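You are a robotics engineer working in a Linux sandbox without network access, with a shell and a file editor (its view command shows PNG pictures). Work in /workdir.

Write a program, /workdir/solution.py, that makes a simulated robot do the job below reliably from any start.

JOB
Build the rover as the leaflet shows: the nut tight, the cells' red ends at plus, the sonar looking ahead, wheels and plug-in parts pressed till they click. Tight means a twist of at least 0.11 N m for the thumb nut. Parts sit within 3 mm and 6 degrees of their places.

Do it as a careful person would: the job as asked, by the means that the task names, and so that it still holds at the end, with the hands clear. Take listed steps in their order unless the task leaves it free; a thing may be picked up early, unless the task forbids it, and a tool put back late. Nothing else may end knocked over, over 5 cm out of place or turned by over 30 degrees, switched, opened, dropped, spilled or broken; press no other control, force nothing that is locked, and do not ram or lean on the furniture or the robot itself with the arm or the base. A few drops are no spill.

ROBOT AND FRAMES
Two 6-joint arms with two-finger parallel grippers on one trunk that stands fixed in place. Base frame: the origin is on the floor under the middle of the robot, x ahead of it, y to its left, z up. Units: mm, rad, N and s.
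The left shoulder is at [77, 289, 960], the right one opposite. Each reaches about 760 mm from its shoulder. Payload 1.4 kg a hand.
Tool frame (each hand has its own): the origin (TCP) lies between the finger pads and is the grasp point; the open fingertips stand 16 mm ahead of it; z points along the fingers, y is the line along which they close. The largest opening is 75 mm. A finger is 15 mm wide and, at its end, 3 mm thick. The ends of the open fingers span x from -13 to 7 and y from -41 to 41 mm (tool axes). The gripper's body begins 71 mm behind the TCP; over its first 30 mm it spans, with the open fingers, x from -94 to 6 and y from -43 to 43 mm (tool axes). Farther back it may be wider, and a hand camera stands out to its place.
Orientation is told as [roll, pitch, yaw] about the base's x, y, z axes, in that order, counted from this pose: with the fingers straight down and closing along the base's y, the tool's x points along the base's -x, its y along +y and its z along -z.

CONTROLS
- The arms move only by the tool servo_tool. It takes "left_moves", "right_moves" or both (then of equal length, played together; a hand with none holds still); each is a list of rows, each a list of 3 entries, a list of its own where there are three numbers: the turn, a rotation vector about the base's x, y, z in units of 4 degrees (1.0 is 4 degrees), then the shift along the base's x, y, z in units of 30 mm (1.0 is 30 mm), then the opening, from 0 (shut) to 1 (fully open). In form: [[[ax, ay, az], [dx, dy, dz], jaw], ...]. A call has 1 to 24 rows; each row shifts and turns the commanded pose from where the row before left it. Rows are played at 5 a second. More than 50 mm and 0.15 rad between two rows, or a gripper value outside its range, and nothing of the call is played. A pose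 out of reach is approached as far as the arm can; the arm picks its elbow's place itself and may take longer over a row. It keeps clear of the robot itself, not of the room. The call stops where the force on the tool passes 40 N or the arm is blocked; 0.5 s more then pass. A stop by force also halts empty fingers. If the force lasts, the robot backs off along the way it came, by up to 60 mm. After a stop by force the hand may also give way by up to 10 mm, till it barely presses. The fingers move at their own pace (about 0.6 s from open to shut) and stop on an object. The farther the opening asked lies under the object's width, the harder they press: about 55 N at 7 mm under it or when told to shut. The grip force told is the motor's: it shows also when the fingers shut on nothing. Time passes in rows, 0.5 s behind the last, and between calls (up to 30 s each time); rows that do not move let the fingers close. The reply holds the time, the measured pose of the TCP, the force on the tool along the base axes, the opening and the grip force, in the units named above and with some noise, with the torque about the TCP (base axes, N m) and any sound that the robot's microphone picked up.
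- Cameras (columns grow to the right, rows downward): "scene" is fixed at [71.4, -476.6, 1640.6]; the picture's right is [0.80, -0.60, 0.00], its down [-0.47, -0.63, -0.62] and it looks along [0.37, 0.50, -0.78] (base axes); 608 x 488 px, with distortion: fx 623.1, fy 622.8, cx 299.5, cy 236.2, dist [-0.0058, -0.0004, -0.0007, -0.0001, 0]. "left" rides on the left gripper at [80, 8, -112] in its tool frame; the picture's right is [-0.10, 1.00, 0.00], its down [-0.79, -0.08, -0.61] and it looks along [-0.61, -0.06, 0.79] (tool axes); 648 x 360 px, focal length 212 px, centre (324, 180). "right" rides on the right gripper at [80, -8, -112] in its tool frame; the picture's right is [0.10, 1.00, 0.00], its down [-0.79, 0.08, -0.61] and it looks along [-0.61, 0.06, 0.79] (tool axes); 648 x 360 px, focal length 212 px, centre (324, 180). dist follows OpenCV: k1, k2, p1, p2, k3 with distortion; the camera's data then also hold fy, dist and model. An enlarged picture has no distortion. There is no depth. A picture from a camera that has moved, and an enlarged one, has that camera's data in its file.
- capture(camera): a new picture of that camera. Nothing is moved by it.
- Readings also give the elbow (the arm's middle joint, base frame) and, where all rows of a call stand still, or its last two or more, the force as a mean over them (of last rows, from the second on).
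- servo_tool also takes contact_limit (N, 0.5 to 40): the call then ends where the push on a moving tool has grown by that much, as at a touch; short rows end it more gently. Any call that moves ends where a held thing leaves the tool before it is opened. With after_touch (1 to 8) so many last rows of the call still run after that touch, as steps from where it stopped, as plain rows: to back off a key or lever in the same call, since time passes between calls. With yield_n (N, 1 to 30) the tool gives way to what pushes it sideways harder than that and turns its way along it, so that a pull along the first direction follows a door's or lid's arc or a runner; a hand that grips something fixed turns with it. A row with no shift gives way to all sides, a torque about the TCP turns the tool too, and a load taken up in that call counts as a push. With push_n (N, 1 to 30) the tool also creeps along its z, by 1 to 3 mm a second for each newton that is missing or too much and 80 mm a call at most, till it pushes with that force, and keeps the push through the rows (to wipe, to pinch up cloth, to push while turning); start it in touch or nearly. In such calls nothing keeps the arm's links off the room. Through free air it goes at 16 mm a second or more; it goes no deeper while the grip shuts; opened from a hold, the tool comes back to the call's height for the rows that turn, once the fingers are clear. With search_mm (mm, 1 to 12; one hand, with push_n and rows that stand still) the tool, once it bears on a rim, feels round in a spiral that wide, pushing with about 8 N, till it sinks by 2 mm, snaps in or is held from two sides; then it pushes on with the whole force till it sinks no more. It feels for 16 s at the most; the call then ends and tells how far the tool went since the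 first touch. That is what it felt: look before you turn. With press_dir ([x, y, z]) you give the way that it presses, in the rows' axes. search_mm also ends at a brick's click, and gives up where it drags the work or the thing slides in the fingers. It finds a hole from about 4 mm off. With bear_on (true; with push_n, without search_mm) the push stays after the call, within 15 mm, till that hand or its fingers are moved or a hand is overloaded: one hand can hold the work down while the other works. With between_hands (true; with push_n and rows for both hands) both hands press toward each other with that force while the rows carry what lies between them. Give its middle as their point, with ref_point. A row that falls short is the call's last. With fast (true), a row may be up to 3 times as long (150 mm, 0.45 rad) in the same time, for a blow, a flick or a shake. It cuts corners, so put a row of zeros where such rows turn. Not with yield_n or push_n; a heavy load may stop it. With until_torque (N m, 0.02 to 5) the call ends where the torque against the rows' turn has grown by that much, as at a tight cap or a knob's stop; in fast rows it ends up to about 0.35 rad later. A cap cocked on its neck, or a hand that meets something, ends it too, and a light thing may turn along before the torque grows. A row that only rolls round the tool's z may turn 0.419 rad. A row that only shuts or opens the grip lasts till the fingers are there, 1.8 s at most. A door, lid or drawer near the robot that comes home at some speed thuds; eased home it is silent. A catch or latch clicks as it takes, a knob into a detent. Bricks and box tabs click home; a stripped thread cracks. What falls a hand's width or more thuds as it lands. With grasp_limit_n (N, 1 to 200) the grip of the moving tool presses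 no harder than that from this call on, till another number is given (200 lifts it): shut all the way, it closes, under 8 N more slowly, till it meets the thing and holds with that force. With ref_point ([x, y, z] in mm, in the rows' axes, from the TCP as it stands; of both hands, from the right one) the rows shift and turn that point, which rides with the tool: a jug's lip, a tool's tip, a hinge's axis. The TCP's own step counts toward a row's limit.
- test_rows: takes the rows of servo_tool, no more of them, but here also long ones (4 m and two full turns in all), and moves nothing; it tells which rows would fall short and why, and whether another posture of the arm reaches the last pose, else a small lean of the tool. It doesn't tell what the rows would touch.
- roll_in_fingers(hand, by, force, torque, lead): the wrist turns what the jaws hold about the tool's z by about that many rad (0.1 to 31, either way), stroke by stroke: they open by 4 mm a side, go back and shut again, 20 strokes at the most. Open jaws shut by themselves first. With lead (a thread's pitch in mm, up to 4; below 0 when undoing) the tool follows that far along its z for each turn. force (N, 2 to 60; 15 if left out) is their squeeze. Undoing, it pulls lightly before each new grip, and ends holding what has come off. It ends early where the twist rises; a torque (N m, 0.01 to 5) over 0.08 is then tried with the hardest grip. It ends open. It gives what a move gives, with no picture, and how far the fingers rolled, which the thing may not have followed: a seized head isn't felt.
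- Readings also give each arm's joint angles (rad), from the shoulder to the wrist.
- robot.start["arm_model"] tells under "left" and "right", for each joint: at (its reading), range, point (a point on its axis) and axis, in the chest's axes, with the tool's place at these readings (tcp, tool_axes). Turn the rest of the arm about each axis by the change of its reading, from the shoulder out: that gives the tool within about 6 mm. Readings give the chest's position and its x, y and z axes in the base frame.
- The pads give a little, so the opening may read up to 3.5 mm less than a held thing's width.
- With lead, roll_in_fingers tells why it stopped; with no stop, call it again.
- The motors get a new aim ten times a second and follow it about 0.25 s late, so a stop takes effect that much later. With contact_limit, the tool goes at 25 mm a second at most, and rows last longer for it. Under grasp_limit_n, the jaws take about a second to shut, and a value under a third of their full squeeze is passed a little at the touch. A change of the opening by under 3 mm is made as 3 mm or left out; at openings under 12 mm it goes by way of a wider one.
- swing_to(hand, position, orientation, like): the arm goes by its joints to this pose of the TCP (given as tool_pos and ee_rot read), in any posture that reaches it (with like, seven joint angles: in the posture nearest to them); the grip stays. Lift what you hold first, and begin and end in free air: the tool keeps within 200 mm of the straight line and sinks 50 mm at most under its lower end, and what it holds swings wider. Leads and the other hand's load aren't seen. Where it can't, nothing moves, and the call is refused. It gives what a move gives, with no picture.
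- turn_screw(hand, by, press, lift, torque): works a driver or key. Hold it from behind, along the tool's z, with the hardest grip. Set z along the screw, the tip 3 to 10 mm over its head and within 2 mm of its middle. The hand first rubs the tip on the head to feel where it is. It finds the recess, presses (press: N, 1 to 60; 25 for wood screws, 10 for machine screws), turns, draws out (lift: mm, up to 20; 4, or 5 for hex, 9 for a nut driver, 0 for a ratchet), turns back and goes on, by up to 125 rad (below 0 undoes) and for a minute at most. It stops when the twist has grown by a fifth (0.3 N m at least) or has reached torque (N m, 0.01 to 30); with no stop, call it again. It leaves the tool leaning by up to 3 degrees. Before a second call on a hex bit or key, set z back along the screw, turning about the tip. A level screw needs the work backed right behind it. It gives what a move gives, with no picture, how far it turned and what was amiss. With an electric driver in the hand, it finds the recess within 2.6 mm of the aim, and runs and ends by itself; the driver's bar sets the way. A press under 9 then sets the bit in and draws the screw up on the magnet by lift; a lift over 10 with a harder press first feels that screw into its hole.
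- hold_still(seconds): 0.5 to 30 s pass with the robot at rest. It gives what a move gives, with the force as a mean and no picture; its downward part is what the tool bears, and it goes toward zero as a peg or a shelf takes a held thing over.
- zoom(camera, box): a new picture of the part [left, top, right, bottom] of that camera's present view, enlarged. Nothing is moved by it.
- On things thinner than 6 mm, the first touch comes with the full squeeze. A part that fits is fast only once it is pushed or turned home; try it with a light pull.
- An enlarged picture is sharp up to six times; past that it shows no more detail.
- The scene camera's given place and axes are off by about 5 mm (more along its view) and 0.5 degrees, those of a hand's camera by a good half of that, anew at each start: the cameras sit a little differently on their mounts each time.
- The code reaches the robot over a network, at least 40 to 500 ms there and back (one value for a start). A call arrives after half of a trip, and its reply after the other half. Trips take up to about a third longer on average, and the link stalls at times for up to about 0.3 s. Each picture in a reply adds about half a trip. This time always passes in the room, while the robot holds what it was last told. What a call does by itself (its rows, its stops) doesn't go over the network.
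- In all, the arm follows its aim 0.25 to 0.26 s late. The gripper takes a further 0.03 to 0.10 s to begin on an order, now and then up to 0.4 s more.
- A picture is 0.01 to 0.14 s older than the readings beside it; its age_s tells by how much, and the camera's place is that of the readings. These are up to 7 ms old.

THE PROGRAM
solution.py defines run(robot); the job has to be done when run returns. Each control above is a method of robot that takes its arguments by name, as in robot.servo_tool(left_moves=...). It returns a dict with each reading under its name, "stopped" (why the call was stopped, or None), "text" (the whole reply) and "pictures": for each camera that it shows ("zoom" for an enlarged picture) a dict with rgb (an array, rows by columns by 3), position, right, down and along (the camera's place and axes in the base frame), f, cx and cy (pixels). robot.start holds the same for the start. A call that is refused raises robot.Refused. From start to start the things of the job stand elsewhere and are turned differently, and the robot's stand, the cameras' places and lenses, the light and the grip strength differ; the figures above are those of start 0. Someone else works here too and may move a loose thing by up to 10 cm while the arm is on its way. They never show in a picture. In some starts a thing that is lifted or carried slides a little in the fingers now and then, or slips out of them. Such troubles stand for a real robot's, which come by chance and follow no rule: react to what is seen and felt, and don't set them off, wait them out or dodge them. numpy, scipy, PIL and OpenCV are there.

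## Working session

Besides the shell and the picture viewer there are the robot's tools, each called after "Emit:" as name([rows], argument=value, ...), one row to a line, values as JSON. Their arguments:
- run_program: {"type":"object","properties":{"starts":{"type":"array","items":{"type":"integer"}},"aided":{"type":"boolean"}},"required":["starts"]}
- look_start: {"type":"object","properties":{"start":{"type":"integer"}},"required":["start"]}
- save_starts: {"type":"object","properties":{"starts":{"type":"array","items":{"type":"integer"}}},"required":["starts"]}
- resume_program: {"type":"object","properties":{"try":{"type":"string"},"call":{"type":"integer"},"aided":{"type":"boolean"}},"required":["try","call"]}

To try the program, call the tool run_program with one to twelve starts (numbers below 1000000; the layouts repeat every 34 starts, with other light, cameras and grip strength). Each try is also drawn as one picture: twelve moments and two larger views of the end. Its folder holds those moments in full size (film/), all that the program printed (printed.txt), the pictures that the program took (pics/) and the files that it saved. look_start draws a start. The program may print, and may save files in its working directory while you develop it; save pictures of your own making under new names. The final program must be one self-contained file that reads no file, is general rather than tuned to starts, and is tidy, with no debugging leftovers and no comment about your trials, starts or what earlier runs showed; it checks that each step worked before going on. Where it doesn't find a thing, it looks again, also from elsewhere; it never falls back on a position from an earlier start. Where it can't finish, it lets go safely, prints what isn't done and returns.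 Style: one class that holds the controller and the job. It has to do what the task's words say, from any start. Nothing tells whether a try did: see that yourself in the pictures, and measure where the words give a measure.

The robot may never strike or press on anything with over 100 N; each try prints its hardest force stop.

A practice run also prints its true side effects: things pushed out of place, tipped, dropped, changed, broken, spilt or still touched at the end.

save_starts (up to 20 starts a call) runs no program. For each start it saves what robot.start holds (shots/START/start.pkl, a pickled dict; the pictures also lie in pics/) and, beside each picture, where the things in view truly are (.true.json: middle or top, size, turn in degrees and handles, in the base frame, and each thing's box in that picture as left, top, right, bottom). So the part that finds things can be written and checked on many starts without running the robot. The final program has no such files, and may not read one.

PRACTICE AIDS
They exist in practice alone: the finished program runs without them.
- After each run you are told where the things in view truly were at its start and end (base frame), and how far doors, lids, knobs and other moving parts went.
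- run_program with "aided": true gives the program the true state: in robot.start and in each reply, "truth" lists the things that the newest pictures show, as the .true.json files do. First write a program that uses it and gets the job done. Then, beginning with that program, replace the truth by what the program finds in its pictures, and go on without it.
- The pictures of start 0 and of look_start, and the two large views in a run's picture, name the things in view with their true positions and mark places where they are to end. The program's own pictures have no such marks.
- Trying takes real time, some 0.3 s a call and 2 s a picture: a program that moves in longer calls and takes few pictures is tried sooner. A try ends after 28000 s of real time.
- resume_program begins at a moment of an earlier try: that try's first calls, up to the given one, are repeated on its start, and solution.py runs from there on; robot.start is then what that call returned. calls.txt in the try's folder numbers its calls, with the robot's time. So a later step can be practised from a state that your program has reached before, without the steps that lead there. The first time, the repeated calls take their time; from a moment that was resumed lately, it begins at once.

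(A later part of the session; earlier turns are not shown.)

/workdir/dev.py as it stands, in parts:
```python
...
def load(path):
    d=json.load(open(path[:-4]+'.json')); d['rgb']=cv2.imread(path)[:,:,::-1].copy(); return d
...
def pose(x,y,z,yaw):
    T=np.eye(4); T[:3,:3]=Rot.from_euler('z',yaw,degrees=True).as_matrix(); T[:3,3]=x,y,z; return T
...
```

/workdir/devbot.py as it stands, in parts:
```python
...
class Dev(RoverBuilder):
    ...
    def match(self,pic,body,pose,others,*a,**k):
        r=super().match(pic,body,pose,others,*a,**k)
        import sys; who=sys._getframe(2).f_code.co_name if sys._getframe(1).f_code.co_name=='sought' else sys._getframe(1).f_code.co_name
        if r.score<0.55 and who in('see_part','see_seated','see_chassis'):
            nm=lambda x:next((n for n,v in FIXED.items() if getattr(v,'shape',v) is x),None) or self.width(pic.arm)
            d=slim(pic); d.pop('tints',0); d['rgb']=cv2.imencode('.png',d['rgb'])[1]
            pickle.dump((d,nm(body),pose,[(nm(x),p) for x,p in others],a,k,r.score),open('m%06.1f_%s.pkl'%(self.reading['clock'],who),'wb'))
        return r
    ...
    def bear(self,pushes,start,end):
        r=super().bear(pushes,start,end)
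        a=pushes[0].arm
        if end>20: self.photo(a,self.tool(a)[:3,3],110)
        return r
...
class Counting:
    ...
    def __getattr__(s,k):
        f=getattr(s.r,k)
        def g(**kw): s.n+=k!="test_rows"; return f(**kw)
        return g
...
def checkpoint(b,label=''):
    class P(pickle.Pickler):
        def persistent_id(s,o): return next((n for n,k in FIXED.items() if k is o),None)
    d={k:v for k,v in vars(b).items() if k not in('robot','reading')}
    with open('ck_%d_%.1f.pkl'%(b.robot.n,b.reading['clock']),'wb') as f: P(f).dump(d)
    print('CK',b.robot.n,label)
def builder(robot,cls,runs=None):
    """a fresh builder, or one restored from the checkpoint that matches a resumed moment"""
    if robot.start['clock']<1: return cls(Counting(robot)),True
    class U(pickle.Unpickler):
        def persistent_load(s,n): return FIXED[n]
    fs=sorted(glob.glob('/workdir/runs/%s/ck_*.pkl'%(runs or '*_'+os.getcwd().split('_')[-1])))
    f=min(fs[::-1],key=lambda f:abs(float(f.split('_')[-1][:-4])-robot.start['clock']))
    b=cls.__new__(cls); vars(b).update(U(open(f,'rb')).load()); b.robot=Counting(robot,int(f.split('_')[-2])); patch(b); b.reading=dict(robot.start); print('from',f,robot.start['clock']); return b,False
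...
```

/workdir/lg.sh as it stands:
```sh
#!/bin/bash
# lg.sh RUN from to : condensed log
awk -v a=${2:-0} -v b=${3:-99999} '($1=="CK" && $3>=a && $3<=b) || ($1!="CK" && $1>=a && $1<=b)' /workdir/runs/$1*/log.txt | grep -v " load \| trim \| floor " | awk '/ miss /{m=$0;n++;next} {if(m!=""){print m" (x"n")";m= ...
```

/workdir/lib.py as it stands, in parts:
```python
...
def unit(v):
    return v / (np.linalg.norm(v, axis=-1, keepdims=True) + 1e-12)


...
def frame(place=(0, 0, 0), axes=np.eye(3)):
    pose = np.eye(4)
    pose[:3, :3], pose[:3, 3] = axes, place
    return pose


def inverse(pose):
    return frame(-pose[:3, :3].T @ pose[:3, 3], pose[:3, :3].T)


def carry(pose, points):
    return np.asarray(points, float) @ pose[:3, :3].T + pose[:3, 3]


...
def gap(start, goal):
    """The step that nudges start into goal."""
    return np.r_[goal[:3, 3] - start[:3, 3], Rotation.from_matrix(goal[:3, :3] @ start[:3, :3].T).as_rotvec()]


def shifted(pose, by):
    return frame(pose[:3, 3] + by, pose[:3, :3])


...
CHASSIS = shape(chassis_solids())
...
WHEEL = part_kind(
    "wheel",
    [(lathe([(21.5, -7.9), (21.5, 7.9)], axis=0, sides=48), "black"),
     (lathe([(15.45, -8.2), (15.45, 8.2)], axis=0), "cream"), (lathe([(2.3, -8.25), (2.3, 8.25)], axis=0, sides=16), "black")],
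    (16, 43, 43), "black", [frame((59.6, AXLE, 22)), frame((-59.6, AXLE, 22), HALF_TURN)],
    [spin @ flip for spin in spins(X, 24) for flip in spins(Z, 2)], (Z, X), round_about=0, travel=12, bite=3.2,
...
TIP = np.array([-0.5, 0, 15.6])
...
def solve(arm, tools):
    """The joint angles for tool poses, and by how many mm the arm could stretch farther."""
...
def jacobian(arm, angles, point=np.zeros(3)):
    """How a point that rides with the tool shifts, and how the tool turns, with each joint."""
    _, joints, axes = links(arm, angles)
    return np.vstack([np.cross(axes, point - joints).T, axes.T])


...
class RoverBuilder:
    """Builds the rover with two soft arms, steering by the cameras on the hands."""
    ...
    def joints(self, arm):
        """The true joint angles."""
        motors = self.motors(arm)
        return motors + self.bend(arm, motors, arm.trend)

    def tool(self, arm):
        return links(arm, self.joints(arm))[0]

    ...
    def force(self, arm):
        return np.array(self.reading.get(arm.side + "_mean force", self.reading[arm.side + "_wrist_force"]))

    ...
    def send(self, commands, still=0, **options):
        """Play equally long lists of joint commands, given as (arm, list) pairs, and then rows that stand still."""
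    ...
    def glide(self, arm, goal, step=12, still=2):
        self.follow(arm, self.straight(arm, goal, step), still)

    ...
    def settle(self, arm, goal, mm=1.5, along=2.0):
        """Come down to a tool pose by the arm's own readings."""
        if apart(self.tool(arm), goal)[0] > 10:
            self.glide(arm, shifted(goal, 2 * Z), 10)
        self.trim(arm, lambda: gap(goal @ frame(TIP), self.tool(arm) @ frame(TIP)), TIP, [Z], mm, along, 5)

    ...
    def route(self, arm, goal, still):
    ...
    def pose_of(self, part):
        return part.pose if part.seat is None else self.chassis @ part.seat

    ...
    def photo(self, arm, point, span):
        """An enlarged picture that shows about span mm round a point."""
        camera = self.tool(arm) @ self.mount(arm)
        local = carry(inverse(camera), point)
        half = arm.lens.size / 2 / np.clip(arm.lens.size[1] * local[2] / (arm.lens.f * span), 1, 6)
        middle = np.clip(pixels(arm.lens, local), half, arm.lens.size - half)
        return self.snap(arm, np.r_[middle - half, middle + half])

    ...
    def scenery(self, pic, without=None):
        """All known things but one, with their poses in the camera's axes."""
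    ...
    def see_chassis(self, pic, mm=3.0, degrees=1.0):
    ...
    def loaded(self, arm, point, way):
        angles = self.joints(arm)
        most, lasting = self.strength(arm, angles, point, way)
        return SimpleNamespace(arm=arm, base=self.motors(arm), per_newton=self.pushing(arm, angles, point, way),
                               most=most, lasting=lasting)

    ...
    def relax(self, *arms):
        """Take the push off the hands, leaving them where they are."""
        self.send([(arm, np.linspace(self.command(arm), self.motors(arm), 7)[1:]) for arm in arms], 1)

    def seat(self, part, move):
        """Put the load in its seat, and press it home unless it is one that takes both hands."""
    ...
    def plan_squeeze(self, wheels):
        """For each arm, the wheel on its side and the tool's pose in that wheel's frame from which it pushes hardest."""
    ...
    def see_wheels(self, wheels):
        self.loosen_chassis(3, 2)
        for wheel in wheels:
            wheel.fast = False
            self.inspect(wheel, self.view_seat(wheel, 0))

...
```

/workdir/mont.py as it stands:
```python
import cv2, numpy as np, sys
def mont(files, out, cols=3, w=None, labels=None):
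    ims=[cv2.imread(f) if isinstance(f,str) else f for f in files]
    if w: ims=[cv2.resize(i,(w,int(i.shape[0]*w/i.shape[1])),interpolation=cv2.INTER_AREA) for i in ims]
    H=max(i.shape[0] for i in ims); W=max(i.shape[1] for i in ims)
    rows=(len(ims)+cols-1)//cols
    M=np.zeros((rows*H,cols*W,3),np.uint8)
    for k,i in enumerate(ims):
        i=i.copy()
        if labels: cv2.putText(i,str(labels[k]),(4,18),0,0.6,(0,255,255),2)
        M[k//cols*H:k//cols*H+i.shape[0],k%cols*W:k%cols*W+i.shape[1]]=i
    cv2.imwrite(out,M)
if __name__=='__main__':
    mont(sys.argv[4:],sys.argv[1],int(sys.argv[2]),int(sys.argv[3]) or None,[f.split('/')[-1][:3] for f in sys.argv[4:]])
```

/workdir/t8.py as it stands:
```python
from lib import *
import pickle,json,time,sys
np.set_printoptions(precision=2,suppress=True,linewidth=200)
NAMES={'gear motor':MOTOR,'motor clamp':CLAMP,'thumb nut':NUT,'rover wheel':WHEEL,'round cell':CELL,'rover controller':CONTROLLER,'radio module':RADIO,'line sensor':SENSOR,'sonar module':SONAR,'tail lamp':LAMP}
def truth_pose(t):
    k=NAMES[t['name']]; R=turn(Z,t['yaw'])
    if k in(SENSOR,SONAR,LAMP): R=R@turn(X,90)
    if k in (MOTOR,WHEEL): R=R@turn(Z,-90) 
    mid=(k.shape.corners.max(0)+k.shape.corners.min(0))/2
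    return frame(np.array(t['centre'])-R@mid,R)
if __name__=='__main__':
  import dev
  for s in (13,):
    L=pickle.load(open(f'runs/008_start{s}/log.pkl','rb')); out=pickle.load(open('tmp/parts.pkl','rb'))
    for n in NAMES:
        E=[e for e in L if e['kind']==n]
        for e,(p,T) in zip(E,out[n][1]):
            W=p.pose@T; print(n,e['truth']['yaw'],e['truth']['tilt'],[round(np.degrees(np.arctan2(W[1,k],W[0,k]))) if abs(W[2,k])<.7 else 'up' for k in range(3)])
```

```bash
cd /workdir && sed -i 's/s.n+=k!="test_rows"/s.n+=1/' devbot.py && ls runs/065_start9 | grep -v "^v\|^ck\|^m[0-9]" ; ls shots/9/pics; python3 -c "
import json
d=json.load(open('shots/9/pics/000_scene.true.json'))
d=d if isinstance(d,list) else d.get('things',d)
for t in d: print(t)
" | cut -c1-330; for r in 062_start14 065_start1 065_start3 065_start25 065_start29 065_start11; do echo $r; grep "gripped\|heard" runs/$r/log.txt | head -8 | tr '\n' ';'; echo; done
```

```text
calls.txt
film
film.png
log.txt
map.png
pics
printed.txt
solution.py
texts.txt
trace.pkl
000_left.json
000_left.png
000_left.true.json
000_right.json
000_right.png
000_right.true.json
000_scene.json
000_scene.png
000_scene.true.json
{'name': 'rover chassis', 'centre': [388.0, -113.0, 766.0], 'size': [100.0, 245.0, 52.0], 'yaw': -90.0, 'tilt': 0, 'foot_top_z': [740.0, 792.0], 'box': [330, 187, 396, 316]}
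{'name': 'gear motor', 'centre': [378.0, -10.0, 750.0], 'size': [20.0, 20.0, 56.0], 'yaw': -119.0, 'tilt': 90, 'foot_top_z': [740.0, 760.0], 'box': [293, 249, 322, 269]}
{'name': 'gear motor', 'centre': [396.0, -234.0, 750.0], 'size': [20.0, 20.0, 56.0], 'yaw': -111.0, 'tilt': 90, 'foot_top_z': [740.0, 760.0], 'box': [410, 231, 442, 250]}
{'name': 'motor clamp', 'centre': [277.0, 3.0, 746.0], 'size': [58.0, 27.0, 13.0], 'yaw': -155.0, 'tilt': 0, 'foot_top_z': [740.0, 753.0], 'box': [289, 294, 316, 329]}
{'name': 'rover wheel', 'centre': [429.0, 190.0, 768.0], 'size': [44.0, 44.0, 16.0], 'yaw': -152.0, 'tilt': 90, 'foot_top_z': [743.0, 792.0], 'box': [186, 221, 205, 245]}
{'name': 'round cell', 'centre': [411.0, 135.0, 755.0], 'size': [65.0, 18.0, 18.0], 'yaw': -62.0, 'tilt': 9, 'foot_top_z': [745.0, 765.0], 'box': [209, 231, 244, 256]}
{'name': 'line sensor', 'centre': [463.0, -272.0, 747.0], 'size': [14.0, 14.0, 26.0], 'yaw': 39.0, 'tilt': 90, 'foot_top_z': [740.0, 754.0], 'box': [436, 200, 446, 215]}
{'name': 'rover wheel', 'centre': [467.0, 120.0, 768.0], 'size': [44.0, 44.0, 16.0], 'yaw': -152.0, 'tilt': 90, 'foot_top_z': [743.0, 792.0], 'box': [224, 200, 244, 225]}
{'name': 'round cell', 'centre': [376.0, 116.0, 755.0], 'size': [65.0, 18.0, 18.0], 'yaw': -62.0, 'tilt': 9, 'foot_top_z': [745.0, 765.0], 'box': [219, 249, 254, 274]}
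{'name': 'line sensor', 'centre': [256.0, -265.0, 747.0], 'size': [14.0, 14.0, 26.0], 'yaw': -130.0, 'tilt': 90, 'foot_top_z': [740.0, 754.0], 'box': [447, 307, 460, 324]}
{'name': 'thumb nut', 'centre': [472.0, -12.0, 747.0], 'size': [20.0, 20.0, 14.0], 'yaw': -114.0, 'tilt': 0, 'foot_top_z': [740.0, 754.0], 'box': [299, 205, 310, 216]}
{'name': 'rover controller', 'centre': [401.0, -415.0, 748.0], 'size': [44.0, 28.0, 16.0], 'yaw': 51.0, 'tilt': 0, 'foot_top_z': [740.0, 756.0], 'box': [508, 228, 527, 246]}
{'name': 'radio module', 'centre': [284.0, -218.0, 748.0], 'size': [18.0, 24.0, 16.0], 'yaw': 119.0, 'tilt': 0, 'foot_top_z': [740.0, 756.0], 'box': [417, 293, 434, 309]}
{'name': 'sonar module', 'centre': [467.0, -225.0, 750.0], 'size': [36.0, 20.0, 28.0], 'yaw': 177.0, 'tilt': 90, 'foot_top_z': [740.0, 760.0], 'box': [409, 196, 426, 216]}
{'name': 'tail lamp', 'centre': [304.0, -261.0, 748.0], 'size': [16.0, 16.0, 35.0], 'yaw': -171.0, 'tilt': 90, 'foot_top_z': [740.0, 756.0], 'box': [440, 278, 454, 299]}
{'name': 'small propeller', 'centre': [307.0, 495.0, 746.0], 'size': [96.0, 14.0, 13.0], 'yaw': -89.0, 'tilt': 0, 'foot_top_z': [740.0, 753.0], 'box': [20, 306, 53, 315]}
062_start14
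1398.8 gripped [42.3, 42.1];1408.4 heard snap;1495.3 heard snap;1561.9 heard snap;1633.6 heard snap;1679.6 heard snap;1797.6 heard snap;1952.3 heard snap;
065_start1
1085.5 gripped [42.3, 42.0];1096.1 heard snap;1182.0 gripped [42.0, 42.6];1290.4 heard snap;1344.7 heard snap;1468.5 heard snap;1529.2 heard snap;1647.4 heard snap;
065_start3
1116.6 gripped [42.5, 42.5];1123.5 heard snap;1206.1 heard snap;1285.8 heard snap;1335.4 heard snap;1432.2 heard snap;1528.5 heard snap;1660.9 heard snap;
065_start25
1249.8 gripped [42.1, 42.2];1259.2 heard snap;1352.9 heard snap;1398.5 heard snap;1466.1 heard snap;1540.0 heard snap;1724.6 heard snap;1868.2 heard snap;
065_start29
1298.6 gripped [42.4, 42.2];1304.8 heard snap;1307.6 heard snap;1380.7 heard snap;1455.1 heard snap;1517.0 heard snap;1578.9 heard snap;1819.0 heard snap;
065_start11
1066.7 gripped [42.0, 42.0];1078.6 heard snap;1172.1 heard snap;1224.9 heard snap;1280.4 heard snap;1326.8 heard snap;1413.3 heard snap;1573.4 heard snap;
```

```bash
cd /workdir && cat > x_wheel.py <<'E'
import sys; sys.path.insert(0,'/workdir')
from devbot import *
def truth_line(b):
    T=[t for t in b.reading.get('truth',[]) if t['name'] in('rover wheel','gear motor','rover chassis')]
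    return ' '.join('%s %s'%(t['name'][-5:],t['centre'][:2]) for t in T)
def spacing(b): return round(float(np.linalg.norm(carry(b.tool(b.arms[0]),TIP)-carry(b.tool(b.arms[1]),TIP))),1)
def grip_wheels(self,wheels):
    self.see_wheels(wheels); print('proud',[round(w.proud,1) for w in wheels],[w.seat[0,3] for w in wheels])
    grips = self.plan_squeeze(wheels)
    def beside(wheel, hold, mm, up=0):
        return shifted(self.pose_of(wheel) @ frame((wheel.proud + mm) * X) @ hold, up * Z)
    self.route(self.arms[1], self.arms[1].home, 0)
    for arm, wheel, hold in grips:
        arm.opening = 58.0
        self.route(arm, solve(arm, beside(wheel, hold, 26, 40))[0], 3)
        self.settle(arm, beside(wheel, hold, 22), 2, 2)
        self.see_chassis(self.photo(arm, self.pose_of(wheel)[:3, 3], 170), 4, 1)
        self.glide(arm, beside(wheel, hold, 0, 1), 5)
        self.settle(arm, beside(wheel, hold, 0), 1.5, 2)
    for arm in self.arms: arm.opening = 0.0
    self.send([(arm, []) for arm in self.arms], 6, grasp_limit_n=200)
def gaps(b,wheels):
    """wheel x on the chassis, seen from each hand"""
    out=[]
    for arm,w in zip(b.arms,sorted(wheels,key=lambda w:-b.pose_of(w)[1,3])):
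        pic=b.photo(arm,b.pose_of(w)[:3,3]-25*b.pose_of(w)[:3,0],130)
        ch=b.match(pic,CHASSIS,b.chassis,b.scenery(pic,CHASSIS),4,1.5,seek=10)
        s=b.match(pic,WHEEL.shape,ch.pose@w.seat,b.scenery(pic,w),(3,.7,.7),2.5,b.chassis[:3,:3],seek=5)
        m=gap(w.seat,inverse(ch.pose)@s.pose)
        out.append('%.1f(%.2f %.2f) %s'%((inverse(ch.pose)@s.pose)[0,3],ch.score,s.score,np.r_[m[1:3],np.degrees(m[4:])].round(1)))
    return ' '.join(out)
E
cat > solution.py <<'E'
import sys; sys.path.insert(0,'/workdir')
from x_wheel import *
@guarded
def run(robot):
    b,fresh=builder(robot,Dev,'065_start9'); b.heard=''
    wheels=[p for p in b.parts if p.kind is WHEEL]
    grip_wheels(b,wheels); checkpoint(b,'gripped')
    print(spacing(b),gaps(b,wheels),truth_line(b))
    W=sorted(wheels,key=lambda w:-b.pose_of(w)[1,3])
    P=[b.loaded(arm,b.pose_of(w)[:3,3],-b.pose_of(w)[:3,0]) for arm,w in zip(b.arms,W)]
    print('most',[(p.most,p.lasting) for p in P])
    f=0
    for to in (-2,-4,0,5,10,15,22,28,34,38,0,-2,-4,0):
        to=min(to,*(p.most for p in P)); b.heard=''
        f=RoverBuilder.bear(b,P,f,to)
        print(to,f,b.heard,spacing(b),[b.force(a).round() for a in b.arms],gaps(b,wheels),truth_line(b))
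        if spacing(b)>135: break
E
```

```text
(no output)
```

Emit:
resume_program(try="065_start9", call=692, aided=true)

```text
start 9: the program ran to its end; ended at 1224 s after 51 calls; force stops 0; side effects: liner wheel left is still touched; liner wheel right is still touched; picture: runs/066_start9/film.png
truly, at the start (base frame, mm): rover chassis middle [388.0, -113.0, 766.0], turned -90.0 degrees; gear motor middle [378.0, -10.0, 750.0], turned -119.0 degrees; gear motor middle [396.0, -234.0, 750.0], turned -111.0 degrees; motor clamp middle [277.0, 3.0, 746.0], turned -155.0 degrees; rover wheel middle [429.0, 190.0, 768.0], turned -152.0 degrees; round cell middle [411.0, 135.0, 755.0], turned -62.0 degrees; line sensor middle [463.0, -272.0, 747.0], turned 39.0 degrees; rover wheel middle [467.0, 120.0, 768.0], turned -152.0 degrees; round cell middle [376.0, 116.0, 755.0], turned -62.0 degrees; line sensor middle [256.0, -265.0, 747.0], turned -130.0 degrees; thumb nut middle [472.0, -12.0, 747.0], turned -114.0 degrees; rover controller middle [401.0, -415.0, 748.0], turned 51.0 degrees; radio module middle [284.0, -218.0, 748.0], turned 119.0 degrees; sonar module middle [467.0, -225.0, 750.0], turned 177.0 degrees; tail lamp middle [304.0, -261.0, 748.0], turned -171.0 degrees; small propeller middle [307.0, 495.0, 746.0], turned -89.0 degrees
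truly, at the end (base frame, mm): rover chassis middle [350.0, -124.0, 766.0], turned -92.0 degrees; gear motor middle [421.0, -91.0, 762.0], turned -93.0 degrees; gear motor middle [418.0, -162.0, 762.0], turned -94.0 degrees; motor clamp middle [419.0, -127.0, 774.0], turned -92.0 degrees; rover wheel middle [422.0, -68.0, 762.0], turned -2.0 degrees; round cell middle [411.0, 136.0, 755.0], turned -62.0 degrees; line sensor middle [463.0, -272.0, 747.0], turned 39.0 degrees; rover wheel middle [417.0, -186.0, 762.0], turned 178.0 degrees; round cell middle [376.0, 117.0, 755.0], turned -61.0 degrees; line sensor middle [256.0, -265.0, 747.0], turned -130.0 degrees; thumb nut middle [419.0, -127.0, 788.0], turned 145.0 degrees; rover controller middle [401.0, -415.0, 748.0], turned 51.0 degrees; radio module middle [284.0, -218.0, 748.0], turned 119.0 degrees; sonar module middle [350.0, -331.0, 750.0], turned 180.0 degrees; tail lamp middle [304.0, -261.0, 748.0], turned -171.0 degrees; wheel rest middle [417.0, 140.0, 747.0], turned -62.0 degrees
heel [422.0, -66.0] wheel [417.0, -186.0]
most [(np.int64(36), np.int64(14)), (np.int64(40), np.int64(29))]
-2 -2  126.2 [array([-1., -0.,  1.]), array([-0.,  0.,  0.])] -61.7(0.77 0.93) [0.3 0.2 0.4 0.1] 59.5(0.89 0.70) [0.  0.  0.  0.1] assis [350.0, -123.0] motor [421.0, -90.0] motor [418.0, -161.0] wheel [421.0, -66.0] wheel [417.0, -186.0]
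-4 -4  128.1 [array([ 1., -3.,  1.]), array([0., 1., 0.])] -62.1(0.79 0.92) [0.2 0.3 0.5 0.1] 59.6(0.88 0.69) [ 0.1  0.  -0.   0.1] assis [350.0, -123.0] motor [421.0, -91.0] motor [418.0, -162.0] wheel [421.0, -66.0] wheel [417.0, -186.0]
0 0  121.8 [array([-0.,  0.,  0.]), array([ 0., -1., -0.])] -62.4(0.78 0.94) [0.2 0.3 0.4 0.2] 59.5(0.92 0.79) [0.4 0.1 0.3 0.1] assis [350.0, -123.0] motor [421.0, -91.0] motor [418.0, -162.0] wheel [421.0, -66.0] wheel [417.0, -186.0]
5 5  118.8 [array([-0.,  4., -0.]), array([ 1., -4., -0.])] -61.0(0.78 0.94) [0.7 0.6 0.3 0.1] 59.4(0.91 0.81) [0.3 0.2 0.1 0.1] assis [350.0, -123.0] motor [421.0, -91.0] motor [418.0, -162.0] wheel [422.0, -67.0] wheel [417.0, -186.0]
10 10  116.0 [array([-0.,  9., -0.]), array([-1., -8.,  0.])] -60.9(0.78 0.93) [0.7 0.6 0.4 0.1] 59.4(0.88 0.74) [ 0.3  0.  -0.   0.1] assis [350.0, -124.0] motor [421.0, -91.0] motor [418.0, -162.0] wheel [422.0, -67.0] wheel [417.0, -186.0]
15 14  113.5 [array([ 0., 14.,  0.]), array([ -1., -12.,  -0.])] -60.9(0.79 0.93) [0.8 0.6 0.5 0.1] 59.3(0.88 0.72) [ 0.2  0.2  0.1 -0.1] assis [350.0, -124.0] motor [421.0, -91.0] motor [418.0, -162.0] wheel [422.0, -67.0] wheel [417.0, -186.0]
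22 14  113.6 [array([-1., 14., -0.]), array([ -2., -12.,  -1.])] -60.8(0.79 0.93) [ 0.7  0.6  0.6 -0. ] 59.3(0.88 0.72) [ 0.2  0.2  0.  -0.1] assis [350.0, -124.0] motor [421.0, -91.0] motor [418.0, -162.0] wheel [422.0, -67.0] wheel [417.0, -186.0]
28 14  113.4 [array([-0., 14., -1.]), array([ -1., -12.,  -1.])] -60.8(0.78 0.94) [ 0.7  0.7  0.6 -0. ] 59.3(0.88 0.74) [ 0.2  0.1 -0.2 -0.1] assis [350.0, -124.0] motor [421.0, -91.0] motor [418.0, -162.0] wheel [422.0, -68.0] wheel [417.0, -186.0]
 "solution.py", line 15, in run
    f=RoverBuilder.bear(b,P,f,to) "/workdir/lib.py", line 1886, in bear
    self.send([(push.arm, push.base + np.outer(ramp, push.per_newton)) for push in pushes])
    ~~~~~~~~~^^^^^^^^^^^^^^^^^^^^^^^^^^^^^^^^^^^^^^^^^^^^^^^^^^^^^^^^^^^^^^^^^^^^^^^^^^^^^^ "/workdir/lib.py", line 900, in send
    raise Cramped("the arm would come too near the robot itself")
lib.Cramped: the arm would come too near the robot itself
```

```bash
cd /workdir && head -3 runs/066_start9/printed.txt | cut -c1-200; ls runs/066_start9/ck*; cat >> x_wheel.py <<'E'
BAND=(FRICTION[1]-FRICTION[0])/2
def wiggle_bear(b,P,start,peak,kind,amp,n=12):
    end=min(peak,*(p.lasting for p in P))
    up=np.linspace(start,peak,int(abs(peak-start)/4)+2)[1:]; down=np.linspace(peak,end,4)[1:] if end<peak else [peak]
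    ramp=np.r_[up,[peak]*n,down]; env=np.r_[np.zeros(len(up)),np.ones(n),np.zeros(len(down))]; k=np.arange(len(ramp))-len(up)
    out=[]
    for i,p in enumerate(P):
        q=b.joints(p.arm); J=jacobian(p.arm,q,p.point); u=unit(np.cross(p.way,Z if abs(p.way[2])<.5 else X)); v=np.cross(p.way,u)
        ph=2*np.pi*k/6; circ=np.outer(np.cos(ph),u)+np.outer(np.sin(ph),v)
        if kind=='none': d=np.zeros((len(k),6))
        elif kind=='dither': d=amp*BAND*np.sin(np.outer(k,2*np.pi/np.array([4,5,6,4.5,5.5,7]))+np.arange(6))
        elif kind=='rock':
            d=np.linalg.solve(J,np.c_[0*circ,np.radians(amp)*circ].T).T
        elif kind=='twist':
            d=np.linalg.solve(J,np.c_[0*circ,np.radians(amp)*np.outer(np.sin(ph),p.way)].T).T
        elif kind=='moment':
            d=(amp*1000*circ)@J[3:]/STIFFNESS
        elif kind=='side':
            d=(amp*circ)@J[:3]/STIFFNESS
        out.append((p.arm,p.base+np.outer(ramp,p.per_newton)+env[:,None]*d))
    b.send(out); return end
def trial(b,wheels,kind,amp,forces=(14,17,20,23,26,29)):
    W=sorted(wheels,key=lambda w:-b.pose_of(w)[1,3]); P=[]
    for arm,w in zip(b.arms,W):
        p=b.loaded(arm,b.pose_of(w)[:3,3],-b.pose_of(w)[:3,0]); p.point,p.way=b.pose_of(w)[:3,3],-b.pose_of(w)[:3,0]; P.append(p)
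    f=0
    for to in forces:
        b.heard=''; f=wiggle_bear(b,P,f,to,kind,amp)
        print(kind,amp,to,b.heard,spacing(b),[b.force(a).round() for a in b.arms],gaps(b,wheels) if b.heard or to==forces[-1] else '')
        if b.heard: break
    b.relax(*b.arms); return bool(b.heard)
E
cat > solution.py <<'E'
import sys; sys.path.insert(0,'/workdir')
from x_wheel import *
@guarded
def run(robot):
    b,fresh=builder(robot,Dev,'066_start9'); b.heard=''
    wheels=[p for p in b.parts if p.kind is WHEEL]
    for kind,amp in (('dither',1.5),('rock',2),('twist',6),('moment',0.4)):
        if trial(b,wheels,kind,amp): break
E
```

```text
from /workdir/runs/065_start9/ck_693_1153.4.pkl 1153.4
proud [np.float64(-0.3), np.float64(0.0)] [np.float64(59.6), np.float64(-59.6)]
CK 714 gripped
runs/066_start9/ck_714_1195.3.pkl
```

```bash
cd /workdir && awk '$2>1190 && $2<1200' runs/066_start9/calls.txt; grep -c . runs/066_start9/calls.txt; cat runs/066_start9/printed.txt | sed -n 4p | cut -c1-200
```

```text
710 1190.2 s servo_tool
711 1190.5 s zoom
712 1193.2 s servo_tool
713 1195.3 s servo_tool
714 1195.6 s zoom
715 1196.3 s zoom
716 1198.2 s servo_tool
717 1198.4 s zoom
718 1199.0 s zoom
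743
121.4 -61.5(0.77 0.94) [ 0.3  0.2  0.4 -0.1] 59.5(0.90 0.83) [ 0.3  0.1 -0.   0. ] assis [350.0, -123.0] motor [421.0, -90.0] motor [418.0, -161.0] wheel [422.0, -66.0] wheel [417.0, -186.0]
```

Emit:
resume_program(try="066_start9", call=713)

```text
start 9: the program ran to its end; ended at 1320 s after 60 calls; force stops 0; side effects: liner wheel left is still touched; liner wheel right is still touched; picture: runs/067_start9/film.png
truly, at the start (base frame, mm): rover chassis middle [388.0, -113.0, 766.0], turned -90.0 degrees; gear motor middle [378.0, -10.0, 750.0], turned -119.0 degrees; gear motor middle [396.0, -234.0, 750.0], turned -111.0 degrees; motor clamp middle [277.0, 3.0, 746.0], turned -155.0 degrees; rover wheel middle [429.0, 190.0, 768.0], turned -152.0 degrees; round cell middle [411.0, 135.0, 755.0], turned -62.0 degrees; line sensor middle [463.0, -272.0, 747.0], turned 39.0 degrees; rover wheel middle [467.0, 120.0, 768.0], turned -152.0 degrees; round cell middle [376.0, 116.0, 755.0], turned -62.0 degrees; line sensor middle [256.0, -265.0, 747.0], turned -130.0 degrees; thumb nut middle [472.0, -12.0, 747.0], turned -114.0 degrees; rover controller middle [401.0, -415.0, 748.0], turned 51.0 degrees; radio module middle [284.0, -218.0, 748.0], turned 119.0 degrees; sonar module middle [467.0, -225.0, 750.0], turned 177.0 degrees; tail lamp middle [304.0, -261.0, 748.0], turned -171.0 degrees; small propeller middle [307.0, 495.0, 746.0], turned -89.0 degrees
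truly, at the end (base frame, mm): rover chassis middle [347.0, -132.0, 766.0], turned -93.0 degrees; gear motor middle [418.0, -100.0, 762.0], turned 87.0 degrees; gear motor middle [414.0, -170.0, 762.0], turned -93.0 degrees; motor clamp middle [416.0, -136.0, 774.0], turned -93.0 degrees; rover wheel middle [420.0, -76.0, 762.0], turned -3.0 degrees; round cell middle [411.0, 136.0, 755.0], turned -62.0 degrees; rover wheel middle [413.0, -194.0, 762.0], turned 178.0 degrees; round cell middle [376.0, 117.0, 755.0], turned -61.0 degrees; line sensor middle [256.0, -265.0, 747.0], turned -130.0 degrees; thumb nut middle [416.0, -135.0, 788.0], turned 145.0 degrees; rover controller middle [401.0, -415.0, 748.0], turned 51.0 degrees; radio module middle [284.0, -218.0, 748.0], turned 119.0 degrees; sonar module middle [350.0, -331.0, 750.0], turned 180.0 degrees; tail lamp middle [304.0, -261.0, 748.0], turned -171.0 degrees; wheel rest middle [417.0, 140.0, 747.0], turned -62.0 degrees; leaflet middle [640.0, -83.0, 873.0], turned -90.0 degrees
from /workdir/runs/066_start9/ck_714_1195.3.pkl 1195.3
dither 1.5 14  113.7 [array([-1., 13.,  0.]), array([ -2., -12.,   1.])] 
dither 1.5 17  113.0 [array([-1., 13., -1.]), array([ -1., -13.,  -0.])] 
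dither 1.5 20  113.5 [array([ 0., 12.,  0.]), array([ -1., -12.,  -1.])] 
dither 1.5 23  113.3 [array([ 0., 13., -0.]), array([ -0., -12.,   0.])] 
dither 1.5 26  113.6 [array([ 2., 12.,  0.]), array([ -2., -12.,  -0.])] 
dither 1.5 29  113.4 [array([ 2., 12., -0.]), array([  0., -13.,   0.])] -60.9(0.79 0.95) [ 0.3  0.3  0.5 -0.1] 59.4(0.88 0.75) [ 0.2  0.1 -0.3  0. ]
rock 2 14  113.2 [array([-1., 14.,  1.]), array([  2., -14.,   1.])] 
rock 2 17  113.0 [array([-0., 13.,  1.]), array([  2., -14.,   2.])] 
rock 2 20  113.4 [array([-1., 13.,  1.]), array([  2., -15.,   2.])] 
rock 2 23  112.7 [array([-1., 13.,  1.]), array([  2., -16.,   1.])] 
rock 2 26  113.0 [array([-2., 13., -0.]), array([  0., -14.,   0.])] 
rock 2 29  112.1 [array([-2., 14., -0.]), array([ -1., -13.,   0.])] -60.4(0.75 0.96) [ 0.8  0.3  0.2 -0.2] 59.3(0.92 0.86) [-0.2  0.  -0.7  0.1]
twist 6 14  112.7 [array([ 3., 12.,  2.]), array([ -2., -11.,  -2.])] 
twist 6 17  112.9 [array([ 4., 11.,  2.]), array([ -3., -12.,  -1.])] 
twist 6 20  112.8 [array([ 4., 10.,  1.]), array([ -3., -12.,  -1.])] 
twist 6 23  112.8 [array([ 3., 10.,  1.]), array([ -4., -12.,  -1.])] 
twist 6 26  113.1 [array([ 5., 11.,  2.]), array([ -3., -11.,  -2.])] 
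twist 6 29  113.1 [array([ 4., 10.,  3.]), array([ -3., -12.,  -1.])] -59.3(0.70 0.96) [ 0.8 -0.4 -0.4 -0.9] 59.4(0.91 0.76) [-0.1  0.1 -0.6  0.1]
moment 0.4 14  112.7 [array([-1., 12.,  0.]), array([  0., -12.,   0.])] 
moment 0.4 17  112.6 [array([ 2., 12., -0.]), array([  1., -13.,  -0.])] 
moment 0.4 20  112.5 [array([ 0., 13., -0.]), array([ -1., -13.,  -0.])] 
moment 0.4 23  113.4 [array([ 2., 13.,  0.]), array([ -1., -12.,  -1.])] 
moment 0.4 26  113.1 [array([ 0., 13., -1.]), array([ -1., -14.,  -1.])] 
moment 0.4 29  112.5 [array([ 1., 13., -0.]), array([ -2., -12.,  -2.])] -59.1(0.71 0.96) [ 0.9 -0.5 -0.5 -0.6] 59.4(0.90 0.75) [-0.1  0.  -0.5  0.4]
```

```bash
cd /workdir; ls runs/067_start9/pics | tail -12; ls tmp | head -50; cat crop.py; cat at.py
```

```text
806_zoom.json
806_zoom.png
807_zoom.json
807_zoom.png
822_zoom.json
822_zoom.png
823_zoom.json
823_zoom.png
837_zoom.json
837_zoom.png
838_zoom.json
838_zoom.png
a.png
a.py
a.txt
b.png
b.py
b.txt
cal.pkl
e.py
m.png
m0.png
m1.png
m2.png
map.png
mon.txt
sonar.pkl
sonar2.pkl
sonar3.pkl
tt
x.png
"""crop.py out size gamma run:clock:u:v ... : brightened crops of zooms"""
import sys,cv2,numpy as np
from at import zooms
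out=[];S=int(sys.argv[1]);g=float(sys.argv[2])
for a in sys.argv[3:]:
    run,c,u,v=a.split(':'); T,F=zooms(run); im=cv2.imread(F[np.abs(T-float(c)-.3).argmin()]); k=im.shape[1]/640; u,v,s=int(float(u)*k),int(float(v)*k),int(S*k/2)
    im=cv2.resize(cv2.getRectSubPix(im,(2*s,2*s),(u,v)),(400,400),interpolation=cv2.INTER_CUBIC); im=(255*(im/255.)**g).astype(np.uint8); cv2.putText(im,run+':'+c,(4,16),0,.55,(0,255,255),2); out.append(im)
while len(out)%4: out.append(out[0]*0)
cv2.imwrite('tmp/m.png',np.vstack([np.hstack(out[i:i+4]) for i in range(0,len(out),4)]))
"""at.py RUN cols width clocks... -> tmp/m.png"""
from t40 import *
import sys,subprocess
run=sys.argv[1]; Z_=[(pic_time(run,c)[0],c) for c in zooms(run)]; fs=[]
for t in map(float,sys.argv[4:]):
    tt,c=min(Z_,key=lambda z:abs(z[0]-t)); print('%.0f'%tt,c,end='; '); fs.append('runs/%s/pics/%03d_zoom.png'%(run,c))
subprocess.run(['python3','mont.py','tmp/m.png',sys.argv[2],sys.argv[3],*fs])
```

```bash
cd /workdir && python3 - <<'E'
import cv2,numpy as np,glob
fs=['runs/066_start9/pics/714_zoom.png','runs/066_start9/pics/715_zoom.png','runs/067_start9/pics/837_zoom.png','runs/067_start9/pics/838_zoom.png']
import os
fs=[f if os.path.exists(f) else sorted(glob.glob(os.path.dirname(f)+'/*_zoom.png'))[i] for i,f in enumerate(fs)]
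ims=[(255*(cv2.resize(cv2.imread(f),(640,640))/255.)**.6).astype(np.uint8) for f in fs]
cv2.imwrite('tmp/m.png',np.vstack([np.hstack(ims[:2]),np.hstack(ims[2:])])); print(fs)
E
```

```text
['runs/066_start9/pics/757_zoom.png', 'runs/066_start9/pics/760_zoom.png', 'runs/067_start9/pics/837_zoom.png', 'runs/067_start9/pics/838_zoom.png']
```

View /workdir/tmp/m.png

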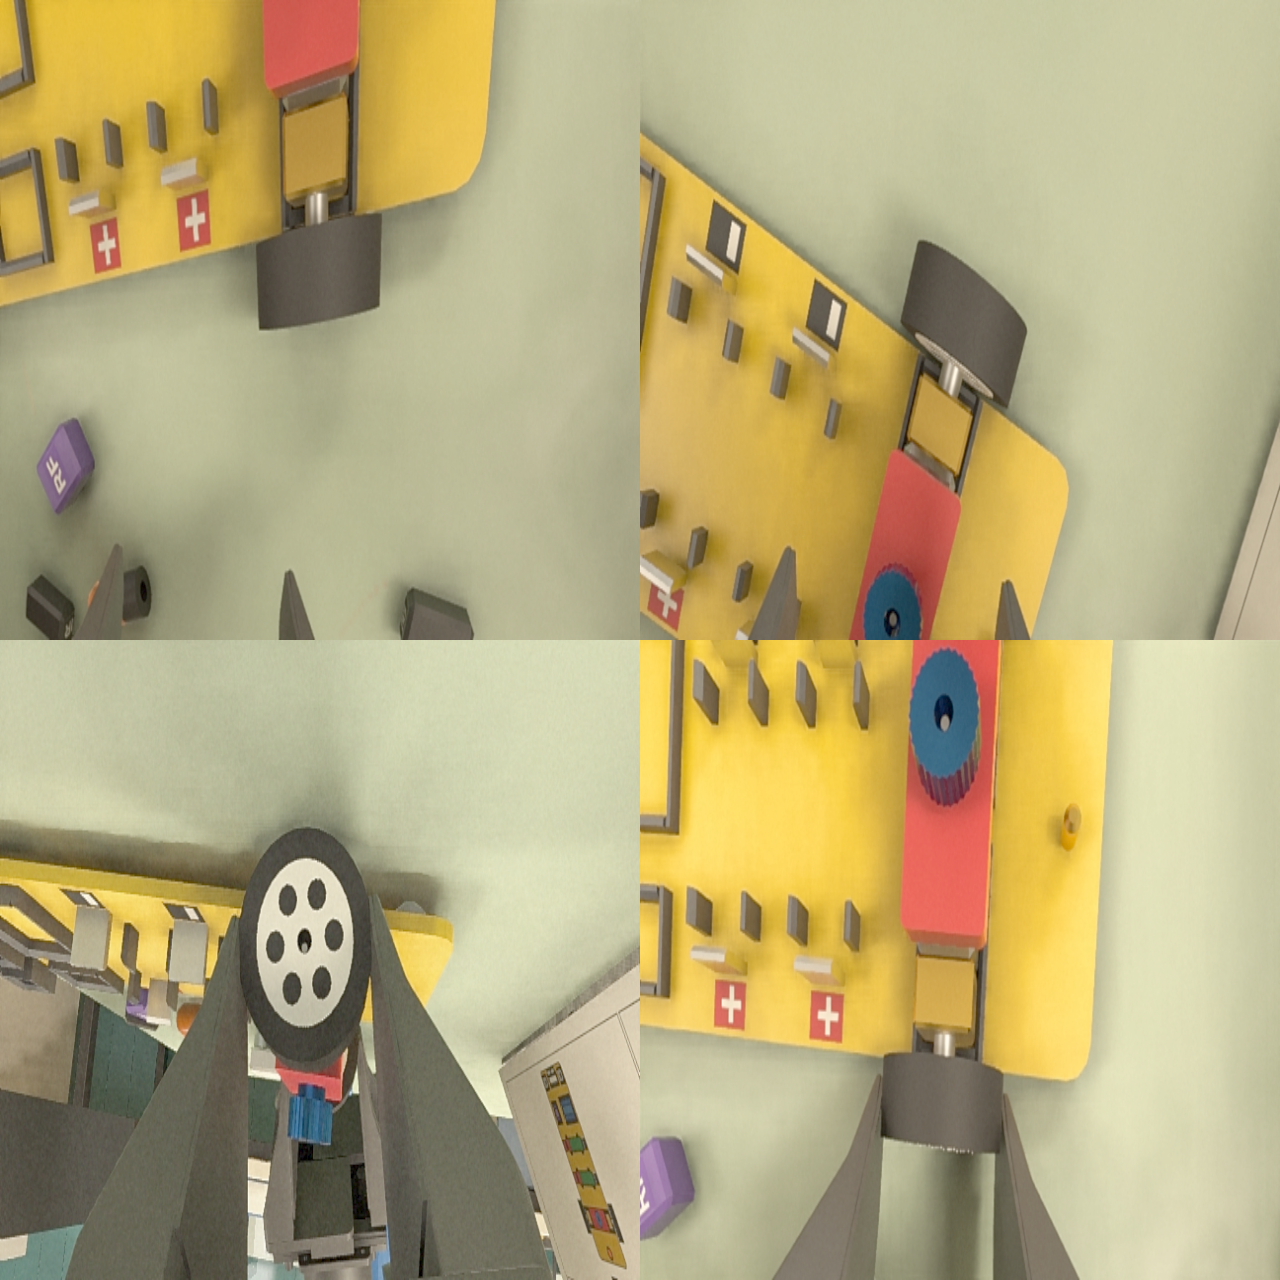

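```bash
cd /workdir && cat > solution.py <<'E'
import sys; sys.path.insert(0,'/workdir')
from x_wheel import *
@guarded
def run(robot):
    b,fresh=builder(robot,Dev,'066_start9'); b.heard=''
    wheels=[p for p in b.parts if p.kind is WHEEL]
    W=sorted(wheels,key=lambda w:-b.pose_of(w)[1,3])
    P=[b.loaded(arm,b.pose_of(w)[:3,3],-b.pose_of(w)[:3,0]) for arm,w in zip(b.arms,W)]
    f=0
    for to in (-2,-3,-4,-5,-6,-8,-10,-12,-15,-18,-22):
        b.heard=''
        f=RoverBuilder.bear(b,P,f,to)
        print(to,f,b.heard,spacing(b),[b.force(a).round() for a in b.arms],gaps(b,wheels),truth_line(b))
        if spacing(b)>150: break
E
```

```text
(no output)
```

Emit:
resume_program(try="066_start9", call=713, aided=true)

```text
start 9: the program ran to its end; ended at 1217 s after 24 calls; force stops 0; side effects: liner wheel left is still touched; liner wheel right is still touched; picture: runs/068_start9/film.png
truly, at the start (base frame, mm): rover chassis middle [388.0, -113.0, 766.0], turned -90.0 degrees; gear motor middle [378.0, -10.0, 750.0], turned -119.0 degrees; gear motor middle [396.0, -234.0, 750.0], turned -111.0 degrees; motor clamp middle [277.0, 3.0, 746.0], turned -155.0 degrees; rover wheel middle [429.0, 190.0, 768.0], turned -152.0 degrees; round cell middle [411.0, 135.0, 755.0], turned -62.0 degrees; line sensor middle [463.0, -272.0, 747.0], turned 39.0 degrees; rover wheel middle [467.0, 120.0, 768.0], turned -152.0 degrees; round cell middle [376.0, 116.0, 755.0], turned -62.0 degrees; line sensor middle [256.0, -265.0, 747.0], turned -130.0 degrees; thumb nut middle [472.0, -12.0, 747.0], turned -114.0 degrees; rover controller middle [401.0, -415.0, 748.0], turned 51.0 degrees; radio module middle [284.0, -218.0, 748.0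], turned 119.0 degrees; sonar module middle [467.0, -225.0, 750.0], turned 177.0 degrees; tail lamp middle [304.0, -261.0, 748.0], turned -171.0 degrees; small propeller middle [307.0, 495.0, 746.0], turned -89.0 degrees
truly, at the end (base frame, mm): rover chassis middle [351.0, -131.0, 766.0], turned -93.0 degrees; gear motor middle [422.0, -99.0, 762.0], turned -92.0 degrees; gear motor middle [418.0, -171.0, 762.0], turned -152.0 degrees; motor clamp middle [420.0, -135.0, 774.0], turned -94.0 degrees; rover wheel middle [424.0, -48.0, 762.0], turned 6.0 degrees; round cell middle [411.0, 136.0, 755.0], turned -62.0 degrees; line sensor middle [463.0, -272.0, 747.0], turned 39.0 degrees; rover wheel middle [417.0, -195.0, 762.0], turned 177.0 degrees; round cell middle [376.0, 117.0, 755.0], turned -61.0 degrees; line sensor middle [256.0, -265.0, 747.0], turned -130.0 degrees; thumb nut middle [420.0, -135.0, 788.0], turned 144.0 degrees; rover controller middle [401.0, -415.0, 748.0], turned 51.0 degrees; radio module middle [284.0, -218.0, 748.0], turned 119.0 degrees; sonar module middle [350.0, -331.0, 750.0], turned 180.0 degrees; tail lamp middle [304.0, -261.0, 748.0], turned -171.0 degrees; wheel rest middle [417.0, 140.0, 747.0], turned -62.0 degrees
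from /workdir/runs/066_start9/ck_714_1195.3.pkl 1195.3
-2 -2  126.3 [array([-1.,  0.,  1.]), array([1., 1., 0.])] -61.7(0.77 0.93) [0.1 0.3 0.5 0.1] 59.5(0.89 0.70) [ 0.   0.  -0.   0.2] assis [350.0, -123.0] motor [421.0, -90.0] motor [418.0, -161.0] wheel [421.0, -66.0] wheel [417.0, -186.0]
-3 -3  128.0 [array([ 1., -2.,  1.]), array([0., 1., 0.])] -62.0(0.79 0.92) [0.1 0.3 0.6 0.1] 59.5(0.87 0.69) [ 0.1 -0.  -0.1  0. ] assis [350.0, -123.0] motor [421.0, -90.0] motor [418.0, -161.0] wheel [421.0, -66.0] wheel [417.0, -186.0]
-4 -4  128.4 [array([ 1., -3.,  1.]), array([1., 1., 1.])] -62.3(0.78 0.92) [0.1 0.3 0.6 0.1] 59.6(0.88 0.69) [ 0.2 -0.   0.1  0.1] assis [350.0, -123.0] motor [421.0, -91.0] motor [418.0, -162.0] wheel [421.0, -65.0] wheel [417.0, -186.0]
-5 -5  130.4 [array([ 1., -3.,  2.]), array([1., 2., 1.])] -63.2(0.79 0.93) [0.  0.3 0.6 0.2] 59.7(0.87 0.70) [ 0.1 -0.   0.1  0.1] assis [350.0, -123.0] motor [421.0, -91.0] motor [418.0, -162.0] wheel [421.0, -65.0] wheel [417.0, -186.0]
-6 -6  132.3 [array([ 1., -3.,  3.]), array([0., 2., 1.])] -64.8(0.76 0.93) [0.1 0.3 0.7 0.5] 59.7(0.88 0.69) [ 0.1 -0.   0.1  0.1] assis [350.0, -124.0] motor [421.0, -91.0] motor [418.0, -162.0] wheel [422.0, -63.0] wheel [417.0, -186.0]
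-8 -8  139.9 [array([ 1., -4.,  4.]), array([-0.,  3.,  2.])] -71.0(0.76 0.95) [-0.   0.3  0.9  1. ] 59.8(0.87 0.71) [ 0.1 -0.   0.1  0.2] assis [350.0, -127.0] motor [421.0, -94.0] motor [417.0, -166.0] wheel [422.0, -60.0] wheel [416.0, -190.0]
-10 -10  146.8 [array([ 0., -4.,  4.]), array([0., 2., 3.])] -76.9(0.75 0.95) [-0.3  0.3  1.3  1.6] 59.9(0.87 0.69) [ 0.2  0.  -0.   0.2] assis [350.0, -128.0] motor [421.0, -96.0] motor [418.0, -167.0] wheel [423.0, -55.0] wheel [416.0, -192.0]
-12 -12  158.4 [array([ 1., -5.,  5.]), array([-1.,  2.,  4.])] -63.0(0.75 0.14) [-0.6 -0.3 -0.4  1.1] 59.9(0.86 0.70) [0.3 0.1 0.3 0.2] assis [351.0, -131.0] motor [422.0, -99.0] motor [418.0, -171.0] wheel [424.0, -48.0] wheel [417.0, -195.0]
```

```bash
cd /workdir; ./lg.sh 065_start9 875 1070; ls pics | head; ls runs/066_start9/pics | head -30 | tr '\n' ' '
```

```text
 878.5 clue wheel 0.89 [427. 191. 770.] [0.02 0. 1. ]
 878.5 colour wheel 395 0.99
CK 521 878 mount the wheel
 878.5 plan wheel left SEAT [0. 0.] 43.0
 884.7 part wheel 0.80 504 [1. -0.8 0.9 -0. -0.1 0.2] sw 0.07
 891.2 part wheel 0.77 493 [-0.1 0. 1.3 0.1 0. -0.1] sw 0.03
 893.8 grip 43.0 42.2 [0.5 0. 0.1 0. 0.4 -0. ]
 905.8 miss [-5.4 5.8 2.5 -0.5 0. -0.1] (x4)
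 912.6 slid 0.95 [-0. 0.2 0.1 -0.6 0.1 -0. ]
 929.7 miss [0.5 0.2 1.6 0.4 0.2 -3.2] (x9)
 929.7 force [0.6 0.8 -0.2] [351.94 -119.63]
 938.6 miss [-5. 7.9 6.4 -0.7 -0.2 -0.1] (x3)
 945.4 slid 0.96 [0. -0. 0.1 -0.3 0. -0. ]
 958.1 miss [9.5 -0.1 1.4 0.4 -0.4 -1.5] (x6)
 958.1 force [-2.2 4.23 0.36] [349.89 -124.26]
 964.4 inspect wheel 0.92 473 [-1.9 0.2 0.4 -0.1 0. -1.6] loose [-2.2 0.1 1.1] sw -0.02 d 178
CK 583 964 mount the wheel
 964.4 plan wheel left [327. 17.] [0. 0.] 16.0
 972.2 part wheel 0.74 223 [4.2 -0.3 1. -0.5 -0.3 -0.2] sw 0.47
 978.7 part wheel 0.45 289 [-0.4 0.9 0.6 0. 0. 0.3] sw 0.29
 983.8 grip 16.0 15.8 [-0.8 0. -1.2 0. -0.2 -0. ]
 986.2 slid 0.85 [-1.8 -1.2 2.9 -0.5 1.4 -0.3]
1002.9 part wheel 0.94 253 [5.5 -5.3 0.1 -0.1 0.1 0.3] sw 0.09
1002.9 plan wheel right SEAT [0. 0.] 43.0
1015.0 part wheel 0.95 480 [2.1 -0.5 0.5 0. 0. 0. ] sw 0.09
1023.2 part wheel 0.94 499 [-1.4 2.4 1.6 0. 0. 0.2] sw 0.06
1027.8 grip 43.0 42.7 [0. 0. -1.3 0. -0.1 -0. ]
1040.4 miss [7.3 5.2 3. -0.2 0.1 0. ] (x4)
1047.1 slid 0.93 [0.1 0.4 3.6 0.1 -0. -0.3]
1062.3 miss [-9.1 -0.2 0.7 -0.9 -0.6 2.8] (x7)
1062.3 force [-1.55 -2.22 0.7 ] [350.1 -122.38]
1068.6 inspect wheel 0.96 468 [2.4 -0.4 0.2 -0.1 0. -0.8] loose [2.6 -0.4 0.5] sw 0.05 d 182
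CK 646 1069 press the wheels home
757_zoom.json 757_zoom.png 760_zoom.json 760_zoom.png 768_zoom.json 768_zoom.png 774_zoom.json 774_zoom.png 777_zoom.json 777_zoom.png 778_zoom.json 778_zoom.png 780_zoom.json 780_zoom.png 781_zoom.json 781_zoom.png 783_zoom.json 783_zoom.png 784_zoom.json 784_zoom.png 786_zoom.json 786_zoom.png 787_zoom.json 787_zoom.png 789_zoom.json 789_zoom.png 790_zoom.json 790_zoom.png 792_zoom.json 792_zoom.png 
```

```bash
cd /workdir && python3 at.py 065_start9 4 400 878 884.7 896 905 958 972 986 1003 1015 1030 1047 1062
```

```text
878 575; 885 580; 898 587; 906 594; 958 637; 972 644; 986 652; 1004 662; 1015 668; 1030 677; 1047 689; 1062 702; 
```

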